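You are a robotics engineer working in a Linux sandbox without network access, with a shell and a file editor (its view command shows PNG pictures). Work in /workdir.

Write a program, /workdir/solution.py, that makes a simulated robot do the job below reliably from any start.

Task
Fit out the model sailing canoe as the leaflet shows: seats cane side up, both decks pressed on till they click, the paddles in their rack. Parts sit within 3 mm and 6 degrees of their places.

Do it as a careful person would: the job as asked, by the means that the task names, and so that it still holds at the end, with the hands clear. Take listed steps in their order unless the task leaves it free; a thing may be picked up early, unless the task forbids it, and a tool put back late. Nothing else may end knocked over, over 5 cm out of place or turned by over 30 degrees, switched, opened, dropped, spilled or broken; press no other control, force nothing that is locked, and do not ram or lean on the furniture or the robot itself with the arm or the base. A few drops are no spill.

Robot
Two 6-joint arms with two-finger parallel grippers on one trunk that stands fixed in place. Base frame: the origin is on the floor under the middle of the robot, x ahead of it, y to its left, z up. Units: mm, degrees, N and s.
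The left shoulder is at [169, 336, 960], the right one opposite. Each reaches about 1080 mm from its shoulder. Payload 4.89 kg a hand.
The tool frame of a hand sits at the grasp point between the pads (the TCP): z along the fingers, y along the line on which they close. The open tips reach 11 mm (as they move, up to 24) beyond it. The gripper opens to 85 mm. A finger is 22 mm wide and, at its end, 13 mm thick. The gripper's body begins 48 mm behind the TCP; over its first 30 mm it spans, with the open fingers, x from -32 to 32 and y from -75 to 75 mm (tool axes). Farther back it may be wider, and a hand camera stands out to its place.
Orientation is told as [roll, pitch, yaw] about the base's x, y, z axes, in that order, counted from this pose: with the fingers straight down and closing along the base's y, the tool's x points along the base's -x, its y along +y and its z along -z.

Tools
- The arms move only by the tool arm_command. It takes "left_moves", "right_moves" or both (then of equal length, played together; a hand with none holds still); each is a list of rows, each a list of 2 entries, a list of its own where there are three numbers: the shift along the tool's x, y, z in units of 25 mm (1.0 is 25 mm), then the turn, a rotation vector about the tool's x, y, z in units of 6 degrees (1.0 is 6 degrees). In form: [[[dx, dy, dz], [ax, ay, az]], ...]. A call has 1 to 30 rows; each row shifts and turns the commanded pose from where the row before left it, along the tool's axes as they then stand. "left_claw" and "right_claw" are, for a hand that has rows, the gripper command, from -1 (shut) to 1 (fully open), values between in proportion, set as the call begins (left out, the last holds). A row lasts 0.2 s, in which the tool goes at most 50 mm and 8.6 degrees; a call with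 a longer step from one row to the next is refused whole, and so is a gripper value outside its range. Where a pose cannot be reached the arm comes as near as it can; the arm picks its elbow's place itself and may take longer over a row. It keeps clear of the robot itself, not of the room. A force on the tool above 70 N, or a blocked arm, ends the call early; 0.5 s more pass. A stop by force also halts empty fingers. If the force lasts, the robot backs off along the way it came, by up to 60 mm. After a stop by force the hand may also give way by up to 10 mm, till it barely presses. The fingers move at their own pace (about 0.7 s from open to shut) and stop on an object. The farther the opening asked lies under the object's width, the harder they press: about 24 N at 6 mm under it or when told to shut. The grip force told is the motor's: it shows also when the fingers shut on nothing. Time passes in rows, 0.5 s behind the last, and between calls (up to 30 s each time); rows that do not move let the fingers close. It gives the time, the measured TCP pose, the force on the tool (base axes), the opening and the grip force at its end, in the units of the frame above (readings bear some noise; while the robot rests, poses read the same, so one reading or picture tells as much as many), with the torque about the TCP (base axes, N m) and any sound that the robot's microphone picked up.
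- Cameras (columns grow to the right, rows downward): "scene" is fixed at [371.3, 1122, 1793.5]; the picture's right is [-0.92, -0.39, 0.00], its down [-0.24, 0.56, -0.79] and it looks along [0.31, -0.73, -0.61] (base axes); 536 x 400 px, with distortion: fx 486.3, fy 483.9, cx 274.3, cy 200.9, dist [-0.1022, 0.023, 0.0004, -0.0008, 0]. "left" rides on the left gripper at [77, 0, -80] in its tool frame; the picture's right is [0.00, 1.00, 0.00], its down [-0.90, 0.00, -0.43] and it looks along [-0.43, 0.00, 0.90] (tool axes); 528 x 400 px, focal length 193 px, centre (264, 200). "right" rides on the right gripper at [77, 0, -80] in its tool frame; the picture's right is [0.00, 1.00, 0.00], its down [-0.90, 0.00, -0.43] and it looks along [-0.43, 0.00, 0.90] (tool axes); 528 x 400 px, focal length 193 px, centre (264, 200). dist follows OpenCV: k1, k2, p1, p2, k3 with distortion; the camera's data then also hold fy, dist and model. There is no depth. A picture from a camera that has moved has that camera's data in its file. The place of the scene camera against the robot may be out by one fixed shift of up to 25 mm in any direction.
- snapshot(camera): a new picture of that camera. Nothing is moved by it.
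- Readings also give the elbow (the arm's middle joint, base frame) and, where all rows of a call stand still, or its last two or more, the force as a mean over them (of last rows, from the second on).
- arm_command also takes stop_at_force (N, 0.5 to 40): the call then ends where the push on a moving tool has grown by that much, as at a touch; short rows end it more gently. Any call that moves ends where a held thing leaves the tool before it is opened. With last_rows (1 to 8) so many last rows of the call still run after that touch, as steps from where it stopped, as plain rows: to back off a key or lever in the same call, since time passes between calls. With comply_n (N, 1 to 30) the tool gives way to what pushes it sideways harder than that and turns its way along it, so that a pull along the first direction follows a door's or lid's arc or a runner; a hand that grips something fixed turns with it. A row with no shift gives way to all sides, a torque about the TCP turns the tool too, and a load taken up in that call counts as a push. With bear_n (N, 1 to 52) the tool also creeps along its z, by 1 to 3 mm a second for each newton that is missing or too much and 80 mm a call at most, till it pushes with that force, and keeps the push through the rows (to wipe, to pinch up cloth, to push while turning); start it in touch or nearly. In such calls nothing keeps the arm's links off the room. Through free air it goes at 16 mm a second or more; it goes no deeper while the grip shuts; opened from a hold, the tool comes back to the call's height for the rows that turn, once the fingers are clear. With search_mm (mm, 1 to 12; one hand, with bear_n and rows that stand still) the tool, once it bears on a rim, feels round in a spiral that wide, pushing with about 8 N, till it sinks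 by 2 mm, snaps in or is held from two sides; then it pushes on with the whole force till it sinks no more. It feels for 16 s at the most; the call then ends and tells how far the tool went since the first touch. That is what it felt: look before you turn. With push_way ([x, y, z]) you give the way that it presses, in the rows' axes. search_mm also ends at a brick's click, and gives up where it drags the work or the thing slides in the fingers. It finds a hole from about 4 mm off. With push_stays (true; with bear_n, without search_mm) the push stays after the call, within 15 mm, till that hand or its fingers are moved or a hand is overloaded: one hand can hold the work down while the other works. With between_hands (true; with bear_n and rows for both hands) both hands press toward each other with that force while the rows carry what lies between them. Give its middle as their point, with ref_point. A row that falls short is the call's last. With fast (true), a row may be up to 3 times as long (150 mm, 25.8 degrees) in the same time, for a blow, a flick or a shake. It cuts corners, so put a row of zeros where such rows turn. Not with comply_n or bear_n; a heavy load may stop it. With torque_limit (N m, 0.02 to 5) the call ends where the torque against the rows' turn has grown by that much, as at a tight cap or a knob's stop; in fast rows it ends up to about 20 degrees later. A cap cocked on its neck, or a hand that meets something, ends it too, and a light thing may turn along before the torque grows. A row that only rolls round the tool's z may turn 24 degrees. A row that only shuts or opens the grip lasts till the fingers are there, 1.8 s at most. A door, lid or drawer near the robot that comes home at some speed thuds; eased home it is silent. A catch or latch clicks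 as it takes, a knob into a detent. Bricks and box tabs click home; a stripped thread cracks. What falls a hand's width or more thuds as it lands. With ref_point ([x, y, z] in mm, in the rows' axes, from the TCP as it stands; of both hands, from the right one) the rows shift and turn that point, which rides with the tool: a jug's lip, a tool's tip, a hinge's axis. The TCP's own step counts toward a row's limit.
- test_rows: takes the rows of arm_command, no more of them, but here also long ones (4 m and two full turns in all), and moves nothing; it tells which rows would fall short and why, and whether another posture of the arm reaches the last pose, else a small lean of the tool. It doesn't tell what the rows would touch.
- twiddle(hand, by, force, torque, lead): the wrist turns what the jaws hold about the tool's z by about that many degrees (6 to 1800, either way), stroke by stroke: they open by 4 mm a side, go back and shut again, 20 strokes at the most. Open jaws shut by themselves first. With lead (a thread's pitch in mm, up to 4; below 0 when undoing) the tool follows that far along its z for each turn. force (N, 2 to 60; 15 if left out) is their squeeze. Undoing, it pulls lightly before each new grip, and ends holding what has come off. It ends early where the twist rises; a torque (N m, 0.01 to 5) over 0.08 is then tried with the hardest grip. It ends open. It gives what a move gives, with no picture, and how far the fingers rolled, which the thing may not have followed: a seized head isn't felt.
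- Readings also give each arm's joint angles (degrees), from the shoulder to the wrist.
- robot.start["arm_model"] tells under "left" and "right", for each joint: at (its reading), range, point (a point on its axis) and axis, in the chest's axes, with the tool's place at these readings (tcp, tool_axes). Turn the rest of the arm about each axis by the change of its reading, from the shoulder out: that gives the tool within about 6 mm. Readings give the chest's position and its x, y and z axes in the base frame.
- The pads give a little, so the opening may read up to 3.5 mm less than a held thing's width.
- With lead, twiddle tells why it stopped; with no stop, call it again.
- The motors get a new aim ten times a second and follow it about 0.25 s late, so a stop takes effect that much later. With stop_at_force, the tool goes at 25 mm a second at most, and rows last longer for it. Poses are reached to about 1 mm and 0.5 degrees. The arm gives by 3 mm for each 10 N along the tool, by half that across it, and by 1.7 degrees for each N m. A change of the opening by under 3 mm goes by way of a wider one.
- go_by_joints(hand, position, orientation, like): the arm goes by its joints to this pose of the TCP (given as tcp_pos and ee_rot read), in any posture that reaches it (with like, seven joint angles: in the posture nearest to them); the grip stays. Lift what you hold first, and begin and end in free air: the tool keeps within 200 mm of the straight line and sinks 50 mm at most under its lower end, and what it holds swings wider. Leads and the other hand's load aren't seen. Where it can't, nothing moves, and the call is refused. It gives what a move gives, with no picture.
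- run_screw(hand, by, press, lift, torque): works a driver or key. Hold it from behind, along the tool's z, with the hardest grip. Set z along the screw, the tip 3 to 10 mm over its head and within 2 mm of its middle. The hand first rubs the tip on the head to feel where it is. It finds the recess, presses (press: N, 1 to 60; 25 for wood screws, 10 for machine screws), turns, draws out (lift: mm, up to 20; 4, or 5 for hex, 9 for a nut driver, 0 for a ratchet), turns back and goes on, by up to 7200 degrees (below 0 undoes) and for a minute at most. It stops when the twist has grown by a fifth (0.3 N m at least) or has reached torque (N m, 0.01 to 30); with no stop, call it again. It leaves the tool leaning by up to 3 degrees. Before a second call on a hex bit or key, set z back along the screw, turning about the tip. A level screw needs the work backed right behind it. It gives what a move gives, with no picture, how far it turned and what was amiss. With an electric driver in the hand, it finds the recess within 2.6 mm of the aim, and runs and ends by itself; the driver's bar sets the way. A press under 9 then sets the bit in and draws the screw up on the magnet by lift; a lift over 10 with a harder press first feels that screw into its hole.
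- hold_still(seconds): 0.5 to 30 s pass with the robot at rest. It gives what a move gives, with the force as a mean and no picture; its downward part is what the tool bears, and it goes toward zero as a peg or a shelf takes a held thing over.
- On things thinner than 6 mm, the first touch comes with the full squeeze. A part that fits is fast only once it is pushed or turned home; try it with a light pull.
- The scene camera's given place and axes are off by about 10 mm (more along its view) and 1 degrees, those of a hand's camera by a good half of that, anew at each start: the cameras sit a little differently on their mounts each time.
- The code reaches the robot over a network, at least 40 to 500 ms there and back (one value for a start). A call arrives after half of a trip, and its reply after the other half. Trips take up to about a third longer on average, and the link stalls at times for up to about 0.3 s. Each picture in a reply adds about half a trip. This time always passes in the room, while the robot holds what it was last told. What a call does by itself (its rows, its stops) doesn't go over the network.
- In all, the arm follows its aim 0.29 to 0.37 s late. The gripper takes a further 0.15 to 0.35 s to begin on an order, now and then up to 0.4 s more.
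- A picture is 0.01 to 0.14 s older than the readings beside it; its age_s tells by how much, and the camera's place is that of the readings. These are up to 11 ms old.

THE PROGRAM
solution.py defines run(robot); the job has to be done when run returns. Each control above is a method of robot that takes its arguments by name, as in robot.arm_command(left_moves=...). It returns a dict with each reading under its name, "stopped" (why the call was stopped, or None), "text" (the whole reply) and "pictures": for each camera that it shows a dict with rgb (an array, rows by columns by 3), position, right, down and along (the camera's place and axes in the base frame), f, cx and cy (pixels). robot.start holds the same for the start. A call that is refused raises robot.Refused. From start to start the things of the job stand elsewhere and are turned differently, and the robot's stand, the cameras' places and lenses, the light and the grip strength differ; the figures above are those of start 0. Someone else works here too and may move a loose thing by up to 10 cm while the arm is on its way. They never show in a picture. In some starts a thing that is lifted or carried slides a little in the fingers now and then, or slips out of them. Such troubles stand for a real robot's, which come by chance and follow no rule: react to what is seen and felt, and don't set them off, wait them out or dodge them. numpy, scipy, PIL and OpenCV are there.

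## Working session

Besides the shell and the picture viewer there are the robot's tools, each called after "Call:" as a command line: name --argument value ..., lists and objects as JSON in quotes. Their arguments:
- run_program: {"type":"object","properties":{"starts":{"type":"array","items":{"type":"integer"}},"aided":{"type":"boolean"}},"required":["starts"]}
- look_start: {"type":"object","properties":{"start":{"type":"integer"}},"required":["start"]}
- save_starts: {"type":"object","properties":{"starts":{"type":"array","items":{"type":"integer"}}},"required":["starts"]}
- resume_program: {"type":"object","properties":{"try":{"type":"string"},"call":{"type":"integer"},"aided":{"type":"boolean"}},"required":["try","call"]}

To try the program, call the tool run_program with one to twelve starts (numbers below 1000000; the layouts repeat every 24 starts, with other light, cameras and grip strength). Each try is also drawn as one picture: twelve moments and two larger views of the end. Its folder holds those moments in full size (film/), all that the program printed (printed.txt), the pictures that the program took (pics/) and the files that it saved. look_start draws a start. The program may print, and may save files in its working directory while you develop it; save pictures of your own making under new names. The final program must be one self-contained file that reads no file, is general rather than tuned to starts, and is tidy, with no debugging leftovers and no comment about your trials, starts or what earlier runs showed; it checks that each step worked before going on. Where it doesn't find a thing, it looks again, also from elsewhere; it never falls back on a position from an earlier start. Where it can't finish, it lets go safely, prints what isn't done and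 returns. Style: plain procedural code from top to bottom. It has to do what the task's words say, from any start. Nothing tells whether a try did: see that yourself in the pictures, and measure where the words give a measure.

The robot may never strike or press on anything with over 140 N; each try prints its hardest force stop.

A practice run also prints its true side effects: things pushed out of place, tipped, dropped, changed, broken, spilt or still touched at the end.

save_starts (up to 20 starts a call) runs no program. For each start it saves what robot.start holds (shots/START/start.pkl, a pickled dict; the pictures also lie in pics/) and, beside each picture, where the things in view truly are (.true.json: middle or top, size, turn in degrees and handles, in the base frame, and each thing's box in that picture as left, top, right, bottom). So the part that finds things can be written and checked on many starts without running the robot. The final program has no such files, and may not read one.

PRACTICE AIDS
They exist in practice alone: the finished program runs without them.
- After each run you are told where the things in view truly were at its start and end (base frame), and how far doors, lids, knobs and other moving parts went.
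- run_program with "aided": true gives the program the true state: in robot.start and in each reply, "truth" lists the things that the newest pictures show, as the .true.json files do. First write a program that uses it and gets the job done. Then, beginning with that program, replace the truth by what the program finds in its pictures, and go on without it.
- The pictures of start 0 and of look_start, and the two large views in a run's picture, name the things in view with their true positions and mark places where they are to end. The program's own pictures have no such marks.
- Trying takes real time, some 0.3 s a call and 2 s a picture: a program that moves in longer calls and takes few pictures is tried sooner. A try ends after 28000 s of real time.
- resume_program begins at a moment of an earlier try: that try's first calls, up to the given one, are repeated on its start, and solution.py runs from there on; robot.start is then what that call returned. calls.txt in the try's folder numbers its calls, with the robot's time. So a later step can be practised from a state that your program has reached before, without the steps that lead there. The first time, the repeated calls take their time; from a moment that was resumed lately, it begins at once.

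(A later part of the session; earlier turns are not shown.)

```bash
cd /workdir && cat src/c_vision.py
```

```text
# ---------------------------------------------------------------- pictures

# Paint, then mean and spread of lightness, red over green and green over blue: logarithms, against the table.
PALETTE = [
    ("table", (-0.1, 0.0, 0.0), (0.25, 0.018, 0.028)),
    ("tan", (0.12, 0.17, 0.42), (0.14, 0.035, 0.1)),
    ("tan", (-0.15, 0.14, 0.28), (0.26, 0.04, 0.08)),
    ("tan", (0.2, 0.08, 0.42), (0.14, 0.04, 0.1)),
    ("tan", (0.0, 0.18, 0.6), (0.15, 0.04, 0.12)),
    ("brown", (-1.35, 0.3, 0.12), (0.3, 0.14, 0.14)),
    ("brown", (-0.85, 0.41, 0.24), (0.22, 0.06, 0.06)),
    ("brown", (-0.6, 0.27, 0.09), (0.22, 0.06, 0.045)),
    ("brown", (-0.15, 0.13, 0.02), (0.22, 0.04, 0.025)),
    ("brass", (-0.3, 0.24, 0.85), (0.35, 0.08, 0.2)),
    ("brass", (-1.5, 0.53, 1.0), (0.3, 0.08, 0.3)),
    ("blue", (-0.38, -0.21, -0.25), (0.28, 0.045, 0.045)),
    ("ash", (-0.45, 0.3, 0.42), (0.28, 0.055, 0.13)),
    ("cedar", (-0.15, 0.37, 0.47), (0.17, 0.06, 0.13)),
    ("cedar", (-0.63, 0.52, 0.65), (0.27, 0.08, 0.15)),
    ("white", (0.3, 0.05, 0.05), (0.1, 0.02, 0.035)),
    ("white", (0.1, 0.07, 0.11), (0.18, 0.02, 0.035)),
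    ("red", (-0.75, 0.9, 0.1), (0.22, 0.2, 0.1)),
    ("dark", (-1.9, 0.15, 0.05), (0.4, 0.2, 0.2)),
]


def colour_features(rgb):
    logs = np.log(cv2.GaussianBlur(rgb, (0, 0), 0.6) + 6)
    features = np.dstack([logs.mean(2), logs[..., 0] - logs[..., 1], logs[..., 1] - logs[..., 2]])
    top = features[:235].reshape(-1, 3)
    grey = top[(np.abs(top - (4.9, -0.05, 0.05)) < (0.5, 0.12, 0.12)).all(1)]
    return features - np.float32(np.median(grey, 0) if len(grey) > 2000 else (4.95, -0.05, 0.05))


def paint_maps(rgb):
    """For each paint, how likely each pixel is to show it, from 0 to 255."""
    features = colour_features(rgb)
    maps = np.zeros((len(PAINTS), *rgb.shape[:2]), np.float32)
    for paint, mean, spread in PALETTE:
        maps[PAINTS.index(paint)] += np.exp(-(((features - np.float32(mean)) / np.float32(spread)) ** 2).sum(2) / 2)
    return np.array([np.uint8(255 * one / (one + maps[1] * (paint != "table") + 0.03)) for paint, one in zip(PAINTS, maps)])


def camera_of(world, view):
    return view["told"] @ world["mount"][view["hand"]]


def project(world, view, points):
    """Pixels of the points, and the points in the camera's frame."""
    local = moved(inverse(camera_of(world, view)), points)
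    depth = np.maximum(local[..., 2:], 1.0)
    return local[..., :2] / depth * view["f"] + view["centre"], local


def sample(image, pixels):
    flat = np.float32(pixels).reshape(-1, 2)
    padded = np.resize(flat, (len(flat) // 1000 + 1, 1000, 2)) if len(flat) else np.zeros((1, 1, 2), np.float32)
    values = cv2.remap(image, padded, None, cv2.INTER_LINEAR).reshape(-1, *image.shape[2:])
    return values[:len(flat)].reshape(*pixels.shape[:-1], *image.shape[2:])


def clear_of_hand(view, mount):
    """A mask of the pixels that the hand's own fingers leave free."""
    mask = np.ones(view["rgb"].shape[:2], np.float32)
    to_camera = inverse(view["told"] @ mount) @ view["tool"]
    for middle, half in zip(*gripper_boxes(view["gap"])):
        if middle[2] > -90:
            local = moved(to_camera, middle + (half + 0.7) * box((-1, 1), (-1, 1), (-1, 1)))
            pixels = local[:, :2] / np.maximum(local[:, 2:], 5) * view["f"] + view["centre"]
            cv2.fillConvexPoly(mask, cv2.convexHull(pixels.round().astype(np.int32)), 0)
    mask[:3], mask[-3:], mask[:, :3], mask[:, -3:] = 0, 0, 0, 0
    return mask


def in_sight(world, view, points, ignore=()):
    """Which points the view shows, with none of the known things in front of them."""
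    pixels, local = project(world, view, points)
    seen = (local[:, 2] > 20) & (sample(view["free"], pixels) > 0.99)
    eye = camera_of(world, view)[:3, 3]
    for name, pose in world["poses"].items():
        if name not in ignore and seen.any():
            seen[seen] = ~hidden_by(world["shapes"][name], pose, eye, points[seen])
    return seen


def visible_edges(world, view, name, pose):
    """The edge samples of a thing that a view shows, and which of them are on its outline."""
    shape, eye = world["shapes"][name], camera_of(world, view)[:3, 3]
    edges = shape["edges"]
    rays = unit(moved(inverse(pose), eye) - edges[:, :3])
    left, right = (rays * edges[:, 6:9]).sum(1), (rays * edges[:, 9:12]).sum(1)
    outline = (left > 0) != (right > 0)
    facing = np.minimum(left, right)
    keep = outline | (edges[:, 13] == 0) & (facing > 0.25) | (edges[:, 13] == 2) & (facing > 0.3)
    points = moved(pose, edges[keep, :3])
    keep[keep] = in_sight(world, view, points, [name]) & ~hidden_by(shape, pose, eye, points)
    edges = edges.copy()
    edges[(right > 0) & (left <= 0), 3:6] *= -1
    outward = unit(np.cross(edges[:, 3:6], rays))
    corner = (edges[:, 6:9] + edges[:, 9:12]) / (1.001 + (edges[:, 6:9] * edges[:, 9:12]).sum(1, keepdims=True))
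    edges[:, :3] += shape["bevel"] * (np.where(outline[:, None], outward, unit(corner)) - corner)
    return edges[keep], (outline | (edges[:, 13] == 2))[keep]


def match_edges(world, view, pose, edges, outline, reach):
    """Looks across each edge sample for the edge in the picture: offset in pixels, weight, pixels per mm."""
    points = moved(pose, edges[:, :3])
    pixels, local = project(world, view, points)
    along = unit(project(world, view, moved(pose, edges[:, :3] + 0.1 * edges[:, 3:6]))[0] - pixels)
    across = np.c_[-along[:, 1], along[:, 0]]
    steps = np.arange(-reach - 2, reach + 2.1, 0.5)
    spots = pixels[:, None] + steps[:, None] * across[:, None]
    colours = sum(sample(view["rgb"], spots + side * along[:, None]) for side in (-0.8, 0, 0.8)) / 3
    slope = np.linalg.norm(colours[:, 5:-3] - colours[:, 3:-5], axis=2)
    before = np.linalg.norm(colours[:, 4:-4] - colours[:, 2:-6], axis=2)
    after = np.linalg.norm(colours[:, 6:-2] - colours[:, 4:-4], axis=2)
    paint = np.zeros(spots.shape[:2])
    for index in np.unique(edges[:, 12]).astype(int):
        paint[edges[:, 12] == index] = sample(view["paints"][index], spots[edges[:, 12] == index]) / 255
    inside, outside = paint[:, :-8], paint[:, 8:]
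    belief = np.where(outline[:, None], (0.25 + 0.75 * inside) * (1 - 0.6 * outside), 0.1 + 0.3 * np.maximum(inside, outside))
    worth = (slope >= before) * (slope > after) * belief * slope / (slope + 12)
    best = (worth * np.exp(-(steps[4:-4] / reach) ** 2)).argmax(1)
    rows = np.arange(len(best))
    low, middle, high = before[rows, best], slope[rows, best], after[rows, best]
    offset = steps[4:-4][best] + 0.25 * (high - low) / np.maximum(2 * middle - low - high, 1e-6)
    lever = np.c_[across, -(across * local[:, :2]).sum(1) / local[:, 2]] * view["f"] / local[:, 2:]
    weight = worth[rows, best]
    return np.where(weight > 0, offset, 0), weight, lever @ camera_of(world, view)[:3, :3].T, points


def fit_edges(world, name, pose, views, spread, frame=None, reaches=(6, 4, 3, 2, 2), calibrate=False):
    """Moves a model till its edges meet those in the views; spread says how far it may be off along and about the frame's axes.

    With calibrate, the cameras' mounts are fitted too. Returns the pose and the share of edges that were met.
    """
    guess, hands = pose, list(world["mount"]) if calibrate else []
    frame = shift(*pose[:3, 3]) if frame is None else frame
    in_frame = np.kron(np.eye(2), frame[:3, :3].T)
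    in_frame[:3, 3:] = frame[:3, :3].T @ np.radians(np.cross(np.eye(3), frame[:3, 3] - pose[:3, 3])).T
    stiffness = in_frame.T @ np.diag(1 / np.square(spread)) @ in_frame
    mount_stiffness = 1 / np.square([6, 6, 8, 0.7, 0.7, 0.7])
    for reach in reaches:
        rows, offsets, weights, outlines = [], [], [], []
        for view in views:
            edges, outline = visible_edges(world, view, name, pose)
            offset, weight, lever, points = match_edges(world, view, pose, edges, outline, reach)
            row = np.zeros((len(points), 6 + 6 * len(hands)))
            row[:, :6] = np.c_[lever, np.radians(np.cross(points - pose[:3, 3], lever))]
            if calibrate:
                camera, column = camera_of(world, view), 6 + 6 * hands.index(view["hand"])
                row[:, column:column + 6] = -np.c_[lever @ camera[:3, :3],
                                                   np.radians(np.cross(points - camera[:3, 3], lever)) @ camera[:3, :3]]
            rows.append(row), offsets.append(offset), weights.append(weight), outlines.append(outline)
        rows, offsets, weights = np.vstack(rows), np.concatenate(offsets), np.concatenate(weights)
        prior = np.zeros((rows.shape[1],) * 2)
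        prior[:6, :6] = stiffness
        prior[6:, 6:] = np.diag(np.tile(mount_stiffness, len(hands)))
        drift = np.concatenate([difference(pose, guess), *(difference(world["mount"][hand], np.eye(4)) for hand in hands)])
        step = np.zeros(len(drift))
        for scale in (reach / 2, reach / 3, reach / 4, reach / 5):
            weighted = rows.T * weights / (1 + ((offsets - rows @ step) / scale) ** 2)
            step = np.linalg.solve(weighted @ rows + prior, weighted @ offsets - prior @ drift)
        pose = nudged(pose, step[:6])
        for index, hand in enumerate(hands, 1):
            world["mount"][hand] = world["mount"][hand] @ nudged(np.eye(4), step[6 * index:6 * index + 6])
    met = (np.exp(-((offsets - rows @ step) / 0.8) ** 2) * np.minimum(weights / 0.15, 1))[np.concatenate(outlines)]
    return pose, met.sum() / (len(met) + 5)


def colour_evidence(world, name, view, behind):
    """Paint maps running from -128 to 127, and 0 where the hand or one of the known things may be in the way."""
    mask = np.int8(view["free"])
    for other, pose in world["poses"].items():
        if other != name and other not in behind:
            shape = world["shapes"][other]
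            pixels, local = project(world, view, moved(pose, shape["corners"]))
            for solid in shape["solids"]:
                if local[solid, 2].min() > 5:
                    outline = cv2.convexHull(pixels[solid].round().astype(np.int32))
                    cv2.fillConvexPoly(mask, outline, 0)
                    cv2.polylines(mask, [outline], True, 0, 2)
    return mask * (view["paints"] - 128).view(np.int8), mask


def colour_scores(world, name, poses, views, evidence):
    """How well each pose covers the thing's paint and leaves none of it just outside: 1 at best, poor where it would be hidden."""
    if len(poses) > 500:
        return np.concatenate([colour_scores(world, name, half, views, evidence) for half in np.array_split(poses, 2)])
    faces, edges = world["shapes"][name]["few faces"], world["shapes"][name]["few edges"]
    points = np.vstack([faces[:, :3], halo_of(edges)])
    points, paints = np.float32(np.c_[points, np.ones(len(points))].T), np.r_[faces[:, 7], edges[:, 12]].astype(int)
    middles = poses[:, :3] @ np.r_[world["shapes"][name]["middle"], 1]
    total, seen, faces_seen = np.zeros((3, len(poses)))
    for view, (maps, mask) in zip(views, evidence):
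        pixels, local = project(world, view, middles)
        margin = world["shapes"][name]["radius"] * view["f"] / np.maximum(local[:, 2:], 1)
        shown = (np.abs(pixels - view["centre"]) < view["centre"] + margin).all(1) & (local[:, 2] > 20)
        relative = inverse(camera_of(world, view)) @ poses[shown]
        eyes = -np.einsum("nji,nj->ni", relative[:, :3, :3], relative[:, :3, 3])
        area = np.maximum(eyes @ faces[:, 3:6].T - (faces[:, :3] * faces[:, 3:6]).sum(1), 0)
        left, right = (eyes @ normal.T > (edges[:, :3] * normal).sum(1) for normal in (edges[:, 6:9], edges[:, 9:12]))
        halo = left != right
        weights = np.c_[area * (0.65 / (area.sum(1, keepdims=True) + 1e-6)), halo * (-0.35 / (halo.sum(1, keepdims=True) + 1e-6))]
        x, y, z = (np.float32(relative[:, axis]) @ points for axis in range(3))
        scale = np.float32(view["f"]) / np.maximum(z, 1)
        columns = np.clip(x * scale + np.float32(view["centre"][0] + 0.5), 0, mask.shape[1] - 1).astype(np.int32)
        rows = np.clip(y * scale + np.float32(view["centre"][1] + 0.5), 0, mask.shape[0] - 1).astype(np.int32)
        spots = rows * mask.shape[1] + columns
        total[shown] += (weights * maps.take(spots + paints * mask.size)).sum(1) / 127
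        weights = np.abs(weights) * mask.take(spots)
        seen[shown] += weights.sum(1)
        faces_seen[shown] += weights[:, :len(faces)].sum(1)
    enough = min(len(views), 3)
    return (total - np.maximum(0.25 * enough - faces_seen, 0)) / (0.8 * seen + 0.2 * enough)


def scattered(world, poses, spread, frame=None):
    """Each pose with a random step along and about the frame's axes; without one, about the pose's own origin."""
    steps = np.tile(np.eye(4), (len(poses), 1, 1))
    frames = steps.copy()
    frames[:, :3, 3] = poses[:, :3, 3]
    frames = frames if frame is None else frame
    steps[:, :3, 3] = world["random"].normal(size=(len(poses), 3)) * spread[:3]
    steps[:, :3, :3] = Rotation.from_rotvec(world["random"].normal(size=(len(poses), 3)) * spread[3:], degrees=True).as_matrix()
    return frames @ steps @ inverse(frames) @ poses


def best_distinct(poses, scores, count, distance, angle):
    chosen, scores = [], scores.copy()
    while len(chosen) < count and np.isfinite(scores).any():
        best = poses[scores.argmax()]
        chosen.append(best)
        aligned = (poses[:, :3, :3] * best[:3, :3]).sum((1, 2)) > 1 + 2 * np.cos(np.radians(angle))
        scores[aligned & (np.linalg.norm(poses[:, :3, 3] - best[:3, 3], axis=1) < distance)] = -np.inf
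    return np.array(chosen)


def seeds_on_paint(world, name, stances, views, evidence, count):
    """Random poses, each in one of the stances over the table, that put some face of the thing on a patch of its paint."""
    random, shape = world["random"], world["shapes"][name]
    paint = np.bincount(shape["few faces"][:, 7].astype(int)).argmax()
    faces = shape["few faces"][shape["few faces"][:, 7] == paint, :3]
    rays, eyes, chances = [], [], []
    for view, (maps, _) in zip(views, evidence):
        camera = camera_of(world, view)
        mask = cv2.morphologyEx(np.uint8(maps[paint] > 38), cv2.MORPH_OPEN, np.ones((2, 2)))
        _, patches, statistics, _ = cv2.connectedComponentsWithStats(mask)
        pixels = np.argwhere(mask)[:, ::-1]
        rays.append(np.c_[(pixels - view["centre"]) / view["f"], np.ones(len(pixels))] @ camera[:3, :3].T)
        eyes.append(np.tile(camera[:3, 3], (len(pixels), 1)))
        chances.append(1 / np.maximum(statistics[patches[mask > 0], cv2.CC_STAT_AREA], 0.15 * shape["radius"] ** 2))
    rays, eyes, chances = np.vstack(rays), np.vstack(eyes), np.concatenate(chances)
    rays /= np.minimum(rays[:, 2:], -0.05)
    on_table = (eyes + rays * (world["table"] - eyes[:, 2:]))[:, :2]
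    chances *= ((on_table > WORK_AREA[0]) & (on_table < WORK_AREA[1] + (2 * shape["radius"], 0))).all(1)
    if not chances.any():
        return np.zeros((0, 4, 4))
    chosen = random.choice(len(rays), count, p=chances / chances.sum())
    poses = np.tile(shift(z=world["table"]), (count, 1, 1))
    poses[:, :3, :3] = Rotation.from_euler("z", random.uniform(0, 2 * np.pi, (count, 1))).as_matrix()
    poses = poses @ random.choice(stances, count)
    spots = np.einsum("nij,nj->ni", poses[:, :3, :3], random.choice(faces, count)) + poses[:, :3, 3]
    poses[:, :2, 3] += (eyes[chosen] + rays[chosen] * (spots[:, 2:] - eyes[chosen, 2:]) - spots)[:, :2]
    return poses[((poses[:, :2, 3] > WORK_AREA[0]) & (poses[:, :2, 3] < WORK_AREA[1])).all(1)]


def refined(world, name, pose, views, evidence, spread, frame=None):
    """A find: the pose fitted by its edges, the share of edges met, and its colour score."""
    reaches = (10, 7, 4, 3, 2) if world["shapes"][name]["radius"] > 140 else (4, 3, 2, 2)
    pose, met = fit_edges(world, name, pose, views, spread, frame, reaches)
    return pose, met, colour_scores(world, name, pose[None], views, evidence)[0]


def merit(found):
    return found[1] + found[2]


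def search(world, name, seeds, views, evidence, spread, frame=None, keep=(16, 4)):
    """Improves the most promising seeds by colour, then by edges, and returns the best find."""
    if not len(seeds):
        return np.eye(4), 0.0, 0.0
    poses, scores = seeds, colour_scores(world, name, seeds, views, evidence)
    for count, scales in zip(keep, ((1, 1, 1, 0.7, 0.7, 0.5), (0.7, 0.5, 0.5, 0.35, 0.35, 0.25, 0.25, 0.15))):
        poses = best_distinct(poses, scores, count, world["shapes"][name]["radius"] / 4, 20)
        for scale in scales:
            tries = scattered(world, np.repeat(poses, 30, 0), scale * np.array(spread), frame)
            tries[::30] = poses
            scores = colour_scores(world, name, tries, views, evidence).reshape(-1, 30)
            poses, scores = tries[np.arange(len(poses)) * 30 + scores.argmax(1)], scores.max(1)
    return max((refined(world, name, pose, views, evidence, spread, frame) for pose in poses[scores >= scores.max() - 0.2]), key=merit)
```

```bash
cd /workdir && cat src/d_arms.py
```

```text
# ---------------------------------------------------------------- arms

SIDES = {"left": 1, "right": -1}
FINGERS_DOWN = np.diag([-1.0, 1.0, -1.0, 1.0])
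STILL = [[0, 0, 0], [0, 0, 0]]
LONGEST_STRETCH = 811.0
LINK_RADIUS = 62.0
SAFE_ROOM = 20.0


def tool_of(world, hand):
    pose = shift(*world["reading"][hand + "_tcp_pos"])
    pose[:3, :3] = Rotation.from_euler("xyz", world["reading"][hand + "_ee_rot"], degrees=True).as_matrix()
    return pose @ FINGERS_DOWN


def gap_of(world, hand):
    return world["reading"][hand + "_finger_gap"]


def command(world, hand, rows, gap=None, **options):
    """One call of the arm. Returns why it was stopped, or None.

    Rows count from the pose that the arm was last told, which it meets only to a millimetre or so;
    that pose is kept, and drawn toward the readings a little with each call.
    """
    if gap is not None:
        options[hand + "_claw"] = float(np.clip(gap / 42.5 - 1, -1, 1))
    world["reading"] = world["robot"].arm_command(**{hand + "_moves": rows}, **options)
    pose, tool = world["commanded"][hand], tool_of(world, hand)
    for way, angle in rows:
        pose = pose @ shift(*np.multiply(way, 25)) @ spin(np.multiply(angle, 6))
    lost = world["reading"]["stopped"] or "bear_n" in options or apart(tool, pose)[0] > 2.5
    world["commanded"][hand] = nudged(pose, difference(tool, pose) * (1 if lost else 0.25))
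    if world["held"]:
        for sound in re.findall("snap|click|pop", "".join(re.findall("heard.*", world["reading"]["text"]))):
            world["held"]["clicked"] = sound != "pop"
    return world["reading"]["stopped"]


def follow(world, hand, poses, gap=None, **options):
    """Takes the tool through the poses, a row for each. Returns whether it got to the last."""
    for first in range(0, len(poses), 29):
        chain = [world["commanded"][hand], *poses[first:first + 29]]
        steps = [inverse(before) @ after for before, after in zip(chain, chain[1:])]
        rows = [[(step[:3, 3] / 25).tolist(), (rotation_vector(step) / 6).tolist()] for step in steps]
        stopped = command(world, hand, rows + [STILL], gap, **options)
        distance, angle = apart(tool_of(world, hand), chain[-1])
        if stopped or distance > 12 or angle > 2:
            return False
    return True


def glide(world, hand, pose, pace=5.0, gap=None, **options):
    """Moves the tool straight to a pose nearby, by pace mm a row."""
    start = world["commanded"][hand]
    step = difference(pose, start)
    count = int(max(np.linalg.norm(step[:3]), 2 * np.linalg.norm(step[3:])) / pace) + 1
    return follow(world, hand, [nudged(start, step * (row + 1) / count) for row in range(count)], gap, **options)


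def settle(world, hand, pose, point):
    """Approaches the pose anew till a point that rides with the tool is right over its place."""
    for attempt in range(10):
        miss = (moved(tool_of(world, hand), point) - moved(pose, point))[:2]
        off = np.abs(miss) > 0.25 + 0.02 * attempt
        if not off.any() or not follow(world, hand, [shift(*-1.5 * np.sign(miss) * off) @ pose, pose]):
            break


def bear_down(world, hand, force, floor):
    """Lets the tool sink till it bears with that force or has come down to the height floor."""
    for _ in range(8):
        before = tool_of(world, hand)
        stopped = command(world, hand, [STILL] * 10, bear_n=force, push_way=(-before[2, :3]).tolist())
        if stopped or not floor < tool_of(world, hand)[2, 3] < before[2, 3] - 0.5:
            break


def weight_on(world, hand):
    command(world, hand, [STILL] * 10)
    return -world["reading"][hand + "_mean force"][2]


def posture(world, hand, poses):
    """For tool poses: the arm's stretch, its swivel at the shoulder, the wrist's roll, and points along its links."""
    base = world["chest"] + (60, 420 * SIDES[hand], 0)
    along = poses[:, :3, 2]
    wrist = poses[:, :3, 3] - 242 * along - base
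    swivel = np.arctan2(wrist[:, 1], wrist[:, 0]) + SIDES[hand] * np.arcsin(134 / np.maximum(np.hypot(wrist[:, 0], wrist[:, 1]), 140))
    across = np.c_[-np.sin(swivel), np.cos(swivel), 0 * swivel]
    ahead = unit(np.cross(along, across))
    knuckle = wrist - 100 * ahead
    forearm = knuckle + 134 * SIDES[hand] * across
    stretch = np.linalg.norm(forearm, axis=1, keepdims=True)
    elbow = 0.52 * forearm + np.cross(unit(forearm), across) * np.sqrt(np.maximum(425 ** 2 - (0.52 * stretch) ** 2, 0))
    roll = np.arctan2(-(poses[:, :3, 1] * ahead).sum(1), (poses[:, :3, 1] * np.cross(ahead, along)).sum(1))
    links = [a + (b - a) * share for a, b, count in ((wrist + 45 * along, knuckle, 1), (wrist, knuckle, 2), (knuckle, forearm, 3), (forearm, elbow, 8))
             for share in np.arange(count) / count]
    return stretch[:, 0], np.degrees(swivel), np.degrees(roll), base + np.stack(links, 1)


def strain(world, hand, poses):
    """How near the poses are to the limits of the arm: 0 where they are easy, infinite out of reach."""
    stretch, _, roll, _ = posture(world, hand, poses)
    lean = np.degrees(np.arccos(np.clip(-poses[:, 2, 2], -1, 1)))
    cost = (np.maximum(stretch - 760, 0) / 40) ** 2 + (np.maximum(np.abs(roll) - 110, 0) / 60) ** 2 + (lean / 60) ** 2
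    return np.where((stretch < LONGEST_STRETCH) & (stretch > 230) & (np.abs(roll) < 170) & (lean < 68), cost, np.inf)


def obstacles_of(points):
    """The points, highest first, and a tree to search those that stand tall."""
    points = np.float32(points[np.argsort(-points[:, 2])])
    return np.ascontiguousarray(points.T), cKDTree(points[points[:, 2] > TABLE_HEIGHT + 30])


def obstacles(world, ignore=(), cloud="coarse cloud"):
    clouds = [moved(pose, world["shapes"][name][cloud]) for name, pose in world["poses"].items() if name not in ignore]
    return obstacles_of(np.vstack([np.zeros((0, 3)), *clouds]))


@functools.lru_cache(maxsize=None)
def hand_boxes(gap):
    """The boxes of a hand, with a margin round all but the fingers."""
    middles, halves = gripper_boxes(gap)
    return np.float32(middles), np.float32(halves + 2.0 * (middles[:, 2:] < -20) + 3.0 * (middles[:, 2:] < -70))


def lowest(poses, gap, load=None):
    """The height of the lowest corner of the hand or its load, at each tool pose."""
    middles, halves = hand_boxes(gap)
    heights = (poses[:, 2, :3] @ middles.T - np.abs(poses[:, 2, :3]) @ halves.T).min(1)
    if load:
        heights = np.minimum(heights, (poses[:, 2, :3] @ moved(load[1], load[0]["corners"]).T).min(1))
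    return poses[:, 2, 3] + heights


def arm_room(world, hand, poses, scene):
    """How far the links of the arm keep from the obstacles and the table, at each tool pose."""
    links = posture(world, hand, poses)[3]
    return np.minimum(scene[1].query(links, distance_upper_bound=LINK_RADIUS + 50)[0], links[..., 2] - world["table"]).min(1) - LINK_RADIUS


def within(points, low, high):
    """Which of the points, given as rows of x, y and z, lie in a box."""
    return ((points > np.float32(low)[:, None]) & (points < np.float32(high)[:, None])).all(0)


def hand_room(pose, gap, scene, load=None, room=35.0):
    """How far a hand and its load, a shape and its pose in the tool, keep from the obstacles; no more than room."""
    points = scene[0][:, scene[0][2] > lowest(pose[None], gap, load)[0] - room]
    points = np.float32(pose[:3, :3].T) @ (points - np.float32(pose[:3, 3:]))
    if load:
        corners = moved(load[1], load[0]["corners"])
        near = points[:, within(points, corners.min(0) - room, corners.max(0) + room)].T
        room = min(room, -depth_in(load[0], moved(inverse(load[1]), near)).max(initial=-room))
    middles, halves = hand_boxes(gap)
    for group in (middles[:, 2] > -20, (middles[:, 2] <= -20) & (middles[:, 2] > -70), middles[:, 2] <= -70):
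        near = points[:, within(points, (middles - halves)[group].min(0) - room, (middles + halves)[group].max(0) + room)]
        beyond = np.maximum(np.abs(near - middles[group, :, None]) - halves[group, :, None], 0)
        room = min(room, np.sqrt((beyond ** 2).sum(1).min(initial=room ** 2)))
    return room


def open_room(world, hand, poses, gap, scene, load=None):
    """The room that the arm's links have, and that the hand has above whatever may lie about on the table."""
    return np.minimum(arm_room(world, hand, poses, scene), np.maximum(lowest(poses, gap, load) - world["table"] - 25, 2))


def poses_of(states):
    """Tool poses for rows of x, y, z, lean about x and y, and yaw."""
    states = np.array(states, float).reshape(-1, 6)
    poses = np.tile(np.eye(4), (len(states), 1, 1))
    poses[:, :3, 3] = states[:, :3]
    poses[:, :3, :3] = (Rotation.from_rotvec(states[:, 3:] * (1, 1, 0), degrees=True)
                        * Rotation.from_rotvec(states[:, 3:] * (0, 0, 1), degrees=True)).as_matrix()
    return poses @ FINGERS_DOWN


def state_of(world, hand, pose):
    """The row for a tool pose; its yaw counts as the wrist turns, so that paths between rows pass no stop."""
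    lean = unit(np.array([pose[1, 2], -pose[0, 2], 0])) * np.degrees(np.arccos(np.clip(-pose[2, 2], -1, 1)))
    yaw = heading(spin(-lean) @ pose @ FINGERS_DOWN)
    _, swivel, roll, _ = posture(world, hand, pose[None])
    return np.r_[pose[:3, 3], lean[:2], yaw + 360 * np.round((swivel[0] + roll[0] - yaw) / 360)]


def detours(world, start, end):
    """Corner points of paths from start to end, the plain ones first."""
    yield [start, end]
    random = world["random"]
    for attempt in range(1000):
        wildness = min(attempt / 100, random.uniform(0.3, 2))
        top = max(start[2], end[2]) + random.uniform(-10, 40 + 12 * min(attempt, 18))
        halves = []
        for one, other in ((start, end), (end, start)):
            corner = one + (other - one) * random.uniform(0, min(0.2 + wildness, 0.6)) * (attempt > 8)
            corner[:2] += wildness * np.array([-abs(random.normal(0, 120)), random.normal(0, 60)])
            corner[2] = one[2] + (top - one[2]) * (1 if attempt % 3 == 0 else random.uniform(0.4, 1))
            corner[4] -= min(wildness, 1) * random.uniform(0, 25)
            upward = [one + np.eye(6)[2] * (corner[2] - one[2]) * random.uniform(0.2, 1)] if attempt > 30 and random.random() < 0.6 else []
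            halves.append([one, *upward, corner])
        yield halves[0] + halves[1][::-1]


def route(world, hand, target, gap):
    """Poses, a row apart, that lead to the target within reach and clear of everything; None if none is found."""
    ends = np.array([tool_of(world, hand), target])
    load = load_of(world, hand)
    scene = obstacles(world, [world["held"]["name"]] if load else [])
    at_start, at_end = np.minimum(open_room(world, hand, ends, gap, scene, load), [hand_room(pose, gap, scene, load) for pose in ends])
    for attempt, corners in enumerate(detours(world, *(state_of(world, hand, pose) for pose in ends))):
        counts = [int(max(np.linalg.norm((b - a)[:3]) / 5, np.linalg.norm((b - a)[3:]) / 1.3)) + 1 for a, b in zip(corners, corners[1:])]
        poses = poses_of(np.vstack([np.linspace(a, b, count + 1)[1:] for a, b, count in zip(corners, corners[1:], counts)]))
        steps = np.arange(len(poses))
        needed = np.clip(np.minimum(at_start + 0.6 * steps, at_end + 0.6 * steps[::-1]) - 2.5, 0.5, max(SAFE_ROOM - attempt / 15, 6))
        rooms = open_room(world, hand, poses, gap, scene, load)
        if (rooms < needed).any() or not np.isfinite(strain(world, hand, poses[2:])).all():
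            continue
        for index in world["random"].permutation(steps[::2]):
            rooms[index] = hand_room(poses[index], gap, scene, load, min(rooms[index], 35))
            if rooms[index] < needed[index]:
                break
        else:
            return paced(poses, rooms, np.cumsum(counts) - 1)
    return None


def paced(poses, rooms, corners):
    """Thins out a path so that the arm goes the faster the more room it has, and slows down for the corners."""
    rows, index = [], -1
    for corner in corners:
        while index < corner:
            stride = int(np.clip(rooms[max(index, 0):index + 8].min() / 4, 1, 7))
            while apart(poses[min(index + stride, corner)], poses[max(index, 0)])[1] > (6.6 if index >= 0 else 4):
                stride -= 1
            index = min(index + min(stride, max(3, (corner - index + 1) // 2)), corner)
            rows.append(poses[index])
    return rows


def load_of(world, hand):
    held = world["held"]
    return (world["shapes"][held["name"]], held["pose"]) if held and held["hand"] == hand else None


def parking(hand):
    return shift(400, 600 * SIDES[hand], 1080) @ FINGERS_DOWN


def go(world, hand, target, gap=None):
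    """Takes a hand to the target through free air; where no path leads there, it first rises a little."""
    path = route(world, hand, target, gap or gap_of(world, hand))
    if path is None and tool_of(world, hand)[2, 3] < world["table"] + 260:
        glide(world, hand, shift(z=25) @ world["commanded"][hand], 3, stop_at_force=5)
        path = route(world, hand, target, gap or gap_of(world, hand))
    return path is not None and follow(world, hand, path, gap)


def travel(world, hand, target, gap=None):
    """Takes a hand to the target, with the other one out of the way. Returns whether it arrived."""
    other = "right" if hand == "left" else "left"
    parked = apart(tool_of(world, other), parking(other))[0] < 60 or go(world, other, parking(other))
    return parked and go(world, hand, target, gap)
```

```bash
cd /workdir && cat src/e_finding.py
```

```text
# ---------------------------------------------------------------- finding things

CAMERA = shift(77, 0, -80) @ turn("y", -25.5) @ turn("z", 90)
LEVEL = np.array([6, 6, 0.5, 0.3, 0.3, 6])
ANY_WAY = np.array([4, 4, 4, 9, 9, 7])
UPRIGHT = np.array([1.5, 1.5, 1, 3, 3, 4])
HULL_SPREAD = np.array([10, 10, 1, 0.02, 0.02, 3])
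SLID_ON_TABLE = np.array([3, 3, 0.03, 0.005, 0.005, 0.5])
KIT_SPREAD = 520.0


def look(world, hand):
    """A new picture from a hand's camera, with all that is needed to measure in it."""
    picture = world["robot"].snapshot(camera=hand)["pictures"][hand]
    told = shift(*picture["position"])
    told[:3, :3] = Rotation.from_matrix(np.c_[picture["right"], picture["down"], picture["along"]]).as_matrix()
    view = {"hand": hand, "rgb": np.float32(picture["rgb"]), "told": told, "tool": tool_of(world, hand),
            "gap": gap_of(world, hand), "f": picture["f"], "centre": np.array([picture["cx"], picture["cy"]]) - 0.5}
    view["paints"], view["free"] = paint_maps(view["rgb"]), clear_of_hand(view, world["mount"][hand])
    if world["held"]:
        world["poses"][world["held"]["name"]] = tool_of(world, world["held"]["hand"]) @ world["held"]["pose"]
    return view


def overview(world, yaw=0):
    """Pictures of the whole table from above."""
    views = [look(world, hand) for hand, side in SIDES.items() for x, y in ((730, 420), (880, 420), (880, 140), (730, 140))
             if travel(world, hand, poses_of([x, y * side, 1030, 0, -12, yaw * side])[0])]
    return views or [look(world, hand) for hand in SIDES]


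def cheapest(options, further_cost):
    """Of options (cost, choice), the choice whose cost is least with its further cost added, and that cost."""
    best, least = None, np.inf
    for cost, choice in sorted(options, key=lambda option: option[0]):
        if cost >= least:
            break
        cost += further_cost(choice)
        if cost < least:
            best, least = choice, cost
    return best, least


def viewpoint(world, name, views):
    """A hand and a pose for it from which a thing is well seen, from another side than in the views."""
    shape, scene = world["shapes"][name], obstacles(world)
    middle, points = moved(world["poses"][name], shape["middle"]), moved(world["poses"][name], shape["few faces"][::5, :3])
    earlier = [unit(middle - camera_of(world, view)[:3, 3]) for view in views]
    options = []
    for hand, side in SIDES.items():
        away = unit(middle[:2] - (60, 420 * side))
        yaw, lean, farther = np.array(list(itertools.product(range(0, 360, 30), (0, 16, 32), (1, 1.3, 1.7)))).T
        poses = poses_of(np.c_[np.zeros((len(yaw), 3)), lean * away[1], -lean * away[0], yaw])
        rays = poses[:, :3, :3] @ unit(np.array([-0.35, 0, 1]))
        poses[:, :3, 3] = middle - rays * farther[:, None] * (125 + 0.8 * shape["radius"]) - poses[:, :3, :3] @ CAMERA[:3, 3]
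        tool = tool_of(world, hand)
        costs = (strain(world, hand, poses) / 2 + 2 * (farther - 1) + 8 * (rays[:, 2] + 0.85) ** 2
                 + np.linalg.norm(poses[:, :3, 3] - tool[:3, 3], axis=1) / 1000 + (1 - poses[:, :3, 0] @ tool[:3, 0]) / 8
                 + sum(12 * np.maximum(rays @ ray - 0.75, 0) for ray in earlier))
        roomy = open_room(world, hand, poses, gap_of(world, hand), scene) > SAFE_ROOM
        options += [(cost, (hand, pose)) for cost, pose in zip(costs[roomy], poses[roomy])]

    def hindrance(choice):
        hand, pose = choice
        if hand_room(pose, gap_of(world, hand), scene, room=SAFE_ROOM) < SAFE_ROOM - 1:
            return np.inf
        eye = (pose @ CAMERA)[:3, 3]
        return 4 * np.any([hidden_by(world["shapes"][other], place, eye, points)
                           for other, place in world["poses"].items() if other != name], axis=0).mean()

    return cheapest(options, hindrance)[0]


def close_views(world, name, count=2):
    views = []
    for _ in range(count):
        choice = viewpoint(world, name, views)
        if choice and travel(world, *choice):
            views.append(look(world, choice[0]))
    return views


def spread_of(world, name):
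    if name in PLANKS or name in world["fallen"]:
        return ANY_WAY
    return UPRIGHT if name in IN_BLOCK else 2 * LEVEL if name == "leaflet" else LEVEL


def stances_of(world, name):
    """Ways in which a thing may lie over the table, before it is turned about the upright."""
    if name not in world["fallen"]:
        return np.array([shift(z=z) for z in ((4, 4, 4, 12, 20) if name in PLANKS else (0,))])
    level = np.array([turn("x", angle) for angle in ((-90, 0, 90) if name in IN_BLOCK else (0, 0, 90 * (name in PLANKS)))] * 100)
    stances = np.vstack([level, scattered(world, level, np.array([0, 0, 0, 20, 20, 0]))])
    floors = world["random"].choice([0, 0, 17, 40, 60, GUNWALE], len(stances))
    stances[:, 2, 3] = floors - (stances[:, 2, :3] @ world["shapes"][name]["corners"].T).min(1)
    return stances


def convincing(found, least=0.95):
    return merit(found) > least and min(found[1:]) > 0.2


def beyond_doubt(name, found):
    """The flat parts look so much alike that only a very good fit rules out a piece of another one."""
    return convincing(found, 1.3 if name in PLANKS + DECKS else 0.95)


def evidence_for(world, name, views):
    """Colour evidence in which the things that this one may lie on or stand in count as its background."""
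    behind = ["rest", "block"] if name in PLACES else []
    if name in world["fallen"]:
        behind.append("hull")
    elif name in PLACES and over_hull(world, name):
        behind = ["hull", *world["fitted"]]
    return [colour_evidence(world, name, view, behind) for view in views]


def over_hull(world, name):
    poses = world["poses"]
    return name in poses and (np.abs(moved(inverse(poses["hull"]), poses[name][:3, 3])[:2] - (20, 0)) < (75, 200)).all()


def find_near(world, name, pose, views):
    """Searches the views for a thing close to a pose. It is taken to have stayed there, and a plank to lie level,
    unless another pose fits the pictures clearly better."""
    evidence, spread, shape = evidence_for(world, name, views), spread_of(world, name), world["shapes"][name]
    length = np.eye(3)[2 if name in IN_BLOCK and name in world["fallen"] else 0] * shape["radius"]
    found = refined(world, name, pose, views, evidence, spread / 2)
    for _ in range(3):
        seeds = np.array([*scattered(world, np.tile(pose, (60, 1, 1)), spread), *(pose @ turn("z", angle) for angle in range(0, 360, 12)),
                          *(pose @ shift(*share * length) for share in np.linspace(-0.5, 0.5, 21))])
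        other = search(world, name, seeds, views, evidence, spread, keep=(5, 3))
        if merit(other) < merit(found) + (0.15 if name in IN_BLOCK else 0.04):
            break
        found, pose = other, other[0]
    if spread is ANY_WAY:
        seeds = np.array([shift(z=z) @ levelled(found[0], shape["middle"]) for z in (-3, 0, 3)])
        level = search(world, name, seeds, views, evidence, [2, 2, 3, 0.2, 0.2, 3], keep=(1, 1))
        if merit(level) > merit(found) - (0.2 if name == "yoke" else 0.06):
            found = level
    return found


def find(world, name, views):
    """Searches the views for a thing anywhere on the stretch of table where the kit is laid out."""
    evidence = evidence_for(world, name, views)
    seeds = seeds_on_paint(world, name, stances_of(world, name), views, evidence, 12000 if name in world["fallen"] else 4000)
    if name == "leaflet":
        seeds = seeds[seeds[:, 0, 0] > 0.6]
    elif name != "hull":
        seeds = seeds[np.abs(seeds[:, 1, 3] - world["poses"]["hull"][1, 3]) < KIT_SPREAD]
    return find_near(world, name, search(world, name, seeds, views, evidence, spread_of(world, name))[0], views)


def find_tall_parts(world, views):
    """The tall parts stand in the block; they also tell which way round it is."""
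    names = [name for name in IN_BLOCK if name not in world["poses"] and name not in world["fallen"]]
    evidence = evidence_for(world, "block", views)
    blocks = [world["poses"]["block"] @ turn("z", angle) for angle in (0, 180)]
    scores = np.array([colour_scores(world, name, blocks @ IN_BLOCK[name], views, evidence) for name in names]).reshape(-1, 2)
    way = scores.sum(0).argmax()
    world["poses"]["block"] = blocks[way]
    world["poses"].update({name: blocks[way] @ IN_BLOCK[name] for name, score in zip(names, scores[:, way]) if score > 0})


def socket_darkness(world, name, views):
    """How much darker the middle of a deck's knob is than its rim, as a logarithm."""
    ring = moved(world["poses"][name], prism(np.vstack([circle(0, 0, 1.0, 8), circle(0, 0, 5.0, 8)]), [24]))
    ratios = []
    for view in views:
        if in_sight(world, view, ring, [name]).all():
            light = sample(view["rgb"], project(world, view, ring)[0]).sum(1)
            ratios.append(np.log(np.median(light[8:]) / (light[:8].mean() + 1)))
    return float(np.mean(ratios)) if ratios else 0.0


def tell_decks_apart(world, views):
    """The stern deck is the one with a socket in its knob. Returns whether the two had been mixed up."""
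    poses = world["poses"]
    mixed = (all(name in poses and name in loose_things(world) for name in DECKS)
             and socket_darkness(world, "bow deck", views) > socket_darkness(world, "stern deck", views) + 0.25)
    if mixed:
        poses["bow deck"], poses["stern deck"] = poses["stern deck"], poses["bow deck"]
    return mixed


def loose_things(world):
    return [name for name in world["shapes"] if name not in ("hull", *world["fitted"], world["held"] and world["held"]["name"])]


def find_things(world, views):
    """Keeps the loose things that the views clearly show where they were, and searches for all others."""
    poses, doubtful = world["poses"], {}
    for name in set(world["fallen"]) & set(loose_things(world)):
        poses.pop(name, None)
    at_hull = {name: poses[name] for name in loose_things(world) if over_hull(world, name)}
    for name in [name for name in loose_things(world) if name in poses]:
        found = find_near(world, name, poses[name], views)
        if beyond_doubt(name, found):
            poses[name] = found[0]
        else:
            doubtful[name] = [found]
            del poses[name]
    for name in ["leaflet", "rest", "block", *PLANKS[:3], *DECKS, *PLANKS[3:]]:
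        if name not in poses and name not in world["fallen"]:
            found = max([*doubtful.get(name, []), find(world, name, views)], key=merit)
            if convincing(found) or name not in PLACES and found[2] > 0.25:
                poses[name] = found[0]
        if name == "block" and name in poses:
            find_tall_parts(world, views)
    # What is in the hull is hard to make out from afar; a close look will tell.
    poses.update({name: pose for name, pose in at_hull.items() if name not in poses})
    if "rest" in poses:
        poses["rest"] = find_near(world, "rest", poses["rest"], views)[0]
    tell_decks_apart(world, views)


def find_fallen(world, name, views):
    """Searches for a part that has left the fingers, in the views and in closer ones of where that happened."""
    world["poses"][name] = world["fallen"][name]
    views = close_views(world, name, 3) + views
    del world["poses"][name]
    found = find(world, name, views)
    if convincing(found, 0.8):
        world["poses"][name] = found[0]


def calibrate(world, hull, views):
    """Learns, by close looks at the hull from all sides, how the cameras really sit. Returns whether that worked."""
    hull = world["poses"]["hull"] = fit_edges(world, "hull", hull, views, HULL_SPREAD, reaches=(12, 9, 6, 4, 3), calibrate=True)[0]
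    close = [look(world, hand) for hand, side in reversed(SIDES.items())
             for y, z, lean, yaw in ((120, 150, 0, 80), (100, 165, -25, 0), (130, 165, -20, -85), (110, 150, 0, -175))
             if travel(world, hand, poses_of([hull[0, 3] - 15, hull[1, 3] + y * side, world["table"] + z, 0, lean, yaw * side])[0])]
    # Pictures from one side can't tell a shift of the hull from one of the cameras; those from the other sides can.
    steps = box(range(-24, 25, 2), range(-24, 25, 2), [0])
    on_mount = {view["hand"]: steps @ camera_of(world, view)[:3, :3] for view in views}
    scores = np.zeros(len(steps))
    for view, evidence in zip(close, evidence_for(world, "hull", close)):
        poses = np.tile(hull, (len(steps), 1, 1))
        poses[:, :3, 3] += steps - on_mount[view["hand"]] @ camera_of(world, view)[:3, :3].T
        scores += colour_scores(world, "hull", poses, [view], [evidence])
    for hand in on_mount:
        world["mount"][hand] = world["mount"][hand] @ shift(*on_mount[hand][scores.argmax()])
    hull, met = fit_edges(world, "hull", shift(*steps[scores.argmax()]) @ hull, views + close, HULL_SPREAD, calibrate=True)
    if met < 0.65:
        world["poses"], world["mount"] = {}, {hand: np.eye(4) for hand in SIDES}
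        return False
    world["poses"]["hull"], world["table"] = hull, hull[2, 3]
    return True


def move_hull(world, hull):
    """Notes a new pose of the hull, and takes along what is fitted in it."""
    poses = world["poses"]
    poses.update({name: hull @ inverse(poses["hull"]) @ poses[name] for name in world["fitted"]}, hull=hull)


def find_hull(world, views):
    """Finds the hull, unless it still is where it was. Returns whether it is found."""
    poses, bare = world["poses"], {**world, "poses": {}}
    if "hull" in poses and fit_edges(world, "hull", poses["hull"], views, HULL_SPREAD / 100, reaches=(2,))[1] > 0.7:
        return True
    hull, met, colour = find(bare, "hull", views)
    if met < 0.25 or colour < 0.2:
        return False
    hull = shift(*hull[:2, 3], world["table"]) @ turn("z", heading(hull))
    if "hull" not in poses:
        return calibrate(world, hull, views)
    move_hull(world, fit_edges(bare, "hull", hull, views, SLID_ON_TABLE)[0])
    return True


def survey(world):
    """Looks over the table, if need be from other sides too, till the hull and every part are found."""
    for yaw in (0, 40, -40):
        views = overview(world, yaw)
        if find_hull(world, views):
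            find_things(world, views)
            for name in [name for name in world["fallen"] if name not in world["poses"]]:
                find_fallen(world, name, views)
            if all(name in world["poses"] for name in PLACES):
                break


def goals_of(world, name):
    return [world["poses"]["hull"] @ PLACES[name][0] @ turn("z", angle) for angle in ((0, 180) if name in PLANKS + PADDLES else (0,))]


def nearest_goal(world, name):
    return min(goals_of(world, name), key=lambda goal: apart(goal, world["poses"][name])[1])


def leaning(name, pose, angles):
    """What tips a tall part, which stands in its place at that pose, about the middle of its hole."""
    hole = pose @ shift(z=PLACES[name][1] / 2)
    return hole @ spin([*angles, 0]) @ inverse(hole)


def in_place(world, name, pose):
    """Whether a part was felt to go home and, at that pose, sits in its place; tall parts may lean in their holes."""
    most_angle = 4.0 if name in PLANKS else 5.4
    steps = [difference(pose, goal) for goal in goals_of(world, name)] if name in world["put in"] else []
    return any(np.hypot(*step[:2]) < 2.5 and -3 < step[2] < 2.2 and np.linalg.norm(step[3:]) < most_angle for step in steps)


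def find_seated(world, name, views):
    """Fits a part to the views in the few ways in which it can be off once it has been put in its place."""
    goal, evidence = nearest_goal(world, name), evidence_for(world, name, views)
    spread = [0.03, 1, 2, 0.05, 3, 1.5] if name in PLANKS else [0.1, 0.1, 1, 3, 3, 4]
    leans = ((0, 0), (0, 2.8), (0, -2.8), (2.8, 0), (-2.8, 0)) if name in IN_BLOCK else ((0, 0),)
    return max((refined(world, name, leaning(name, goal, angles) @ goal, views, evidence, spread, goal @ shift(z=PLACES[name][1] / 2))
                for angles in leans), key=merit)


def locate(world, name):
    """Looks closely at a part; if it isn't where it was, searches the table for it. Returns the pictures that show it."""
    for attempt in range(3):
        if attempt or name not in world["poses"]:
            survey(world)
        if name not in world["poses"]:
            break
        fallen = name in world["fallen"]
        views = close_views(world, name, 2 + (attempt > 0 or fallen or name in PLANKS and name not in world["put in"]))
        if not views:
            continue
        found = find_seated(world, name, views) if name in world["put in"] else None
        if not (found and convincing(found, 0.8) and in_place(world, name, found[0])):
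            found = find_near(world, name, world["poses"][name], views)
            if not (beyond_doubt(name, found) or (attempt or fallen) and convincing(found)):
                continue
        world["poses"][name] = found[0]
        if not (name in DECKS and tell_decks_apart(world, views)):
            return views
    return []
```

```bash
cd /workdir && cat src/f_planning.py
```

```text
# ---------------------------------------------------------------- choosing grips

HOVER = 32.0
PITCHES = (0, -12, 12, -24, 24, -36, 36, -48, 48)


def handles(world, name):
    """Where a part can be taken: frames that close along y with the hand toward z, each with the part's width,
    the places along x and heights that the finger tips may have, and what it costs to use it."""
    size = np.ptp(world["shapes"][name]["corners"], axis=0)
    if name in PLANKS:
        places, heights = np.linspace(-1, 1, 9) * min(size[0] / 2 - 9, 52), (-1.5, 1.3, 2.6, 4.0)
        found = [(shift(z=-size[2] / 2) @ turn("z", angle), size[1], places, heights, 0) for angle in (0, 180)]
        return found + [(shift(z=-size[2] / 2) @ turn("z", angle), size[0], (-5, 0, 5), heights, 2)
                        for angle in (90, 270) if size[0] < 80]
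    if name in DECKS:
        return [(shift(z=10) @ turn("z", angle), 15.7, (0,), (0,), 0.3 * (angle % 90 > 0)) for angle in range(0, 360, 15)]
    top, width, thickness = {"mast": (179, 8, 8), "pennant": (68, 6, 6)}.get(name, (125, 18, 8))
    found = [(shift(z=top) @ turn("x", side) @ shift(z=-thickness / 2) @ turn("z", angle), width, (-3, 0, 3), (1.3,), 1)
             for side in (-90, 90) for angle in (-90, 90) if name in world["fallen"]]
    if name in PADDLES:
        return found + [(shift(z=117) @ turn("z", angle), across, (0,), (0, 4), cost)
                        for across, angles, cost in ((thickness, (0, 180), 0), (width, (90, 270), 2)) for angle in angles]
    # A pole is best held with its cloth to the side, where the hand's camera sees it and it hides nothing.
    return found + [(shift(z=171 if name == "mast" else 62.5) @ turn("z", angle), width, (0,), (0,), abs(np.cos(np.radians(angle))))
                    for angle in range(0, 360, 15)]


def grips_of(world, name, rolls=(0,)):
    """All grips on a part: the tool's poses in the part's frame, and rows of width, opening and cost."""
    poses, rows = [], []
    for frame, width, places, heights, cost in handles(world, name):
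        for pitch, roll, play in itertools.product(PITCHES, rolls, (12, 6)):
            opening, tip = min(width + play, 85), finger_tip(width)
            tool = turn("x", roll) @ turn("y", pitch) @ FINGERS_DOWN
            anchor = moved(tool, (11 * np.clip(-pitch / 45, -1, 1), 0, tip))
            bottom = moved(tool, box((-11, 11), (-opening / 2 - 7, opening / 2 + 7), (tip, tip)))[:, 2].min()
            higher_tip = (opening / 2 + 7 + width / 2) * np.sin(np.radians(abs(roll)))
            for place, height in itertools.product(places, [height for height in heights if height + higher_tip < 6.5]):
                poses.append(frame @ shift(place - anchor[0], -anchor[1], height - bottom) @ tool)
                rows.append((width, opening, cost + (pitch / 36) ** 2 + abs(roll) / 4 + abs(place) / 25
                             + max(height, 0) ** 2 / 8 + (play < 12) - 0.2 * (height < 0)))
    return np.array(poses), np.array(rows)


def crowding(pose, width, opening, scene):
    """What it costs that the hand comes near the obstacles, at a grip and on the way down to it."""
    room = 8.0
    for where, gap in ((pose, opening), (pose, width), (rising(pose, HOVER / 2), opening), (rising(pose, HOVER), opening)):
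        room = hand_room(where, gap, scene, room=room)
        if room < 0.9:
            return np.inf
    return 4 / room - 0.5


def rising(poses, rise):
    """Tool poses moved upward, but so that the pads stay in their planes."""
    closing = poses[..., :3, 1]
    way = (0, 0, 1) - closing * closing[..., 2:]
    result = poses.copy()
    result[..., :3, 3] += rise * way / way[..., 2:]
    return result


def choose_grip(world, name, start, goals, depth, rolls=(0,)):
    """The best way to take a part from start to one of the goals, where it sinks in by depth; None if there is none."""
    grips, rows = grips_of(world, name, rolls)
    coarse, points = obstacles(world, [name]), obstacles(world, [name], "cloud")[0].T
    itself = obstacles_of(moved(start, world["shapes"][name]["cloud"]))
    picks, options = start @ grips, []

    @functools.lru_cache(maxsize=None)
    def scene_at(x, y):
        return obstacles_of(points[np.hypot(points[:, 0] - x, points[:, 1] - y) < 100 + 1.5 * (points[:, 2] - world["table"])])

    @functools.lru_cache(maxsize=None)
    def cost_at_start(index):
        width, opening, _ = rows[index]
        if hand_room(picks[index], opening, itself, room=1.0) < 0.9:
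            return np.inf
        return crowding(picks[index], width, opening, scene_at(*start[:2, 3]))

    def further_cost(choice):
        hand, index, goal = choice
        width, opening, _ = rows[index]
        if cost_at_start(index) == np.inf:
            return np.inf
        poses = np.array([picks[index], goal @ grips[index]])
        if arm_room(world, hand, np.vstack([poses, rising(poses, HOVER)]), coarse).min() < 8:
            return np.inf
        return cost_at_start(index) + crowding(poses[1], width, min(width + 8, opening), scene_at(*goal[:2, 3]))

    def over_table(poses):
        heights = np.zeros(len(poses))
        for width, opening in np.unique(rows[:, :2], axis=0):
            same = (rows[:, :2] == (width, opening)).all(1)
            heights[same] = np.minimum(lowest(poses[same], width), lowest(poses[same], opening))
        return heights - world["table"]

    tried = sum(3 * (np.linalg.norm(picks[:, :3, 3] - miss[:3, 3], axis=1) < 10) * (np.abs(picks[:, :3, 1] @ miss[:3, 1]) > 0.9)
                for miss in world["missed"])
    for hand in SIDES:
        taking = rows[:, 2] + tried + (strain(world, hand, picks) + strain(world, hand, rising(picks, HOVER))) / 2
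        taking[over_table(picks) < 0.7] = np.inf
        for goal in goals if np.isfinite(taking).any() else []:
            places = goal @ grips
            costs = (taking + (strain(world, hand, places) + strain(world, hand, shift(z=depth + 25) @ places)) / 2
                     + np.maximum(1 - over_table(places), 0) / 3)
            options += [(costs[index], (hand, index, goal)) for index in np.flatnonzero(np.isfinite(costs))]
    choice, cost = cheapest(options, further_cost)
    return choice and {"hand": choice[0], "grip": grips[choice[1]], "width": rows[choice[1], 0],
                       "opening": rows[choice[1], 1], "goal": choice[2], "cost": cost}


def plan_fitting(world, name, start):
    return choose_grip(world, name, start, goals_of(world, name), PLACES[name][1])


def free_spots(world, name):
    """Poses in which a part would lie on the table beside the hull with room all round, the handiest first."""
    shape, hull = world["shapes"][name], world["poses"]["hull"]
    stance = turn("x", np.copysign(90, world["poses"][name][2, 1]) * (name in IN_BLOCK)) @ shift(*-shape["middle"])
    x, y, yaw = np.array(list(itertools.product(range(0, 281, 20), range(-340, 341, 20), range(0, 360, 30)))).T
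    spots = poses_of(np.c_[x, y, 0 * x, 0 * x, 0 * x, yaw]) @ FINGERS_DOWN
    spots[:, :3, 3] += (*hull[:2, 3], world["table"] - moved(stance, shape["corners"])[:, 2].min())
    outlines = thinned(moved(stance, shape["cloud"])[:, :2], 14) @ spots[:, :2, :2].transpose(0, 2, 1) + spots[:, None, :2, 3]
    rooms = cKDTree(obstacles(world, [name])[0][:2].T).query(outlines, distance_upper_bound=50)[0].min(1).clip(1, 50)
    costs = np.where(rooms > 25, np.abs(x - 150) / 100 + np.abs(y) / 150 + 60 / rooms, np.inf)
    return [spot @ stance for spot in best_distinct(spots, -costs, 36, 70, 20)]


def plan_shifting(world, name):
    """A way to lay a part on a free spot from which it can be fitted; None if there is none."""
    spots = free_spots(world, name)
    for rolls in ((0,), (-4, 4, -8, 8)):
        left = spots
        while left:
            plan = choose_grip(world, name, world["poses"][name], left[:12], 0, rolls)
            if plan and plan_fitting(world, name, plan["goal"]):
                return plan
            left = [spot for spot in left if spot is not plan["goal"]] if plan else left[12:]
    return None


def lying_on(world, name):
    """The loose part that lies on this one, or None."""
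    corners = world["shapes"][name]["corners"]
    low, high = corners.min(0), corners.max(0)
    for other in PLANKS + DECKS:
        if {name, other} <= set(world["poses"]) and other not in (name, *world["fitted"]):
            points = moved(inverse(world["poses"][name]) @ world["poses"][other], world["shapes"][other]["cloud"])
            if ((points > (low[0] + 2, low[1] + 2, high[2])) & (points < high + (-2, -2, 8))).all(1).any():
                return other
    return None
```

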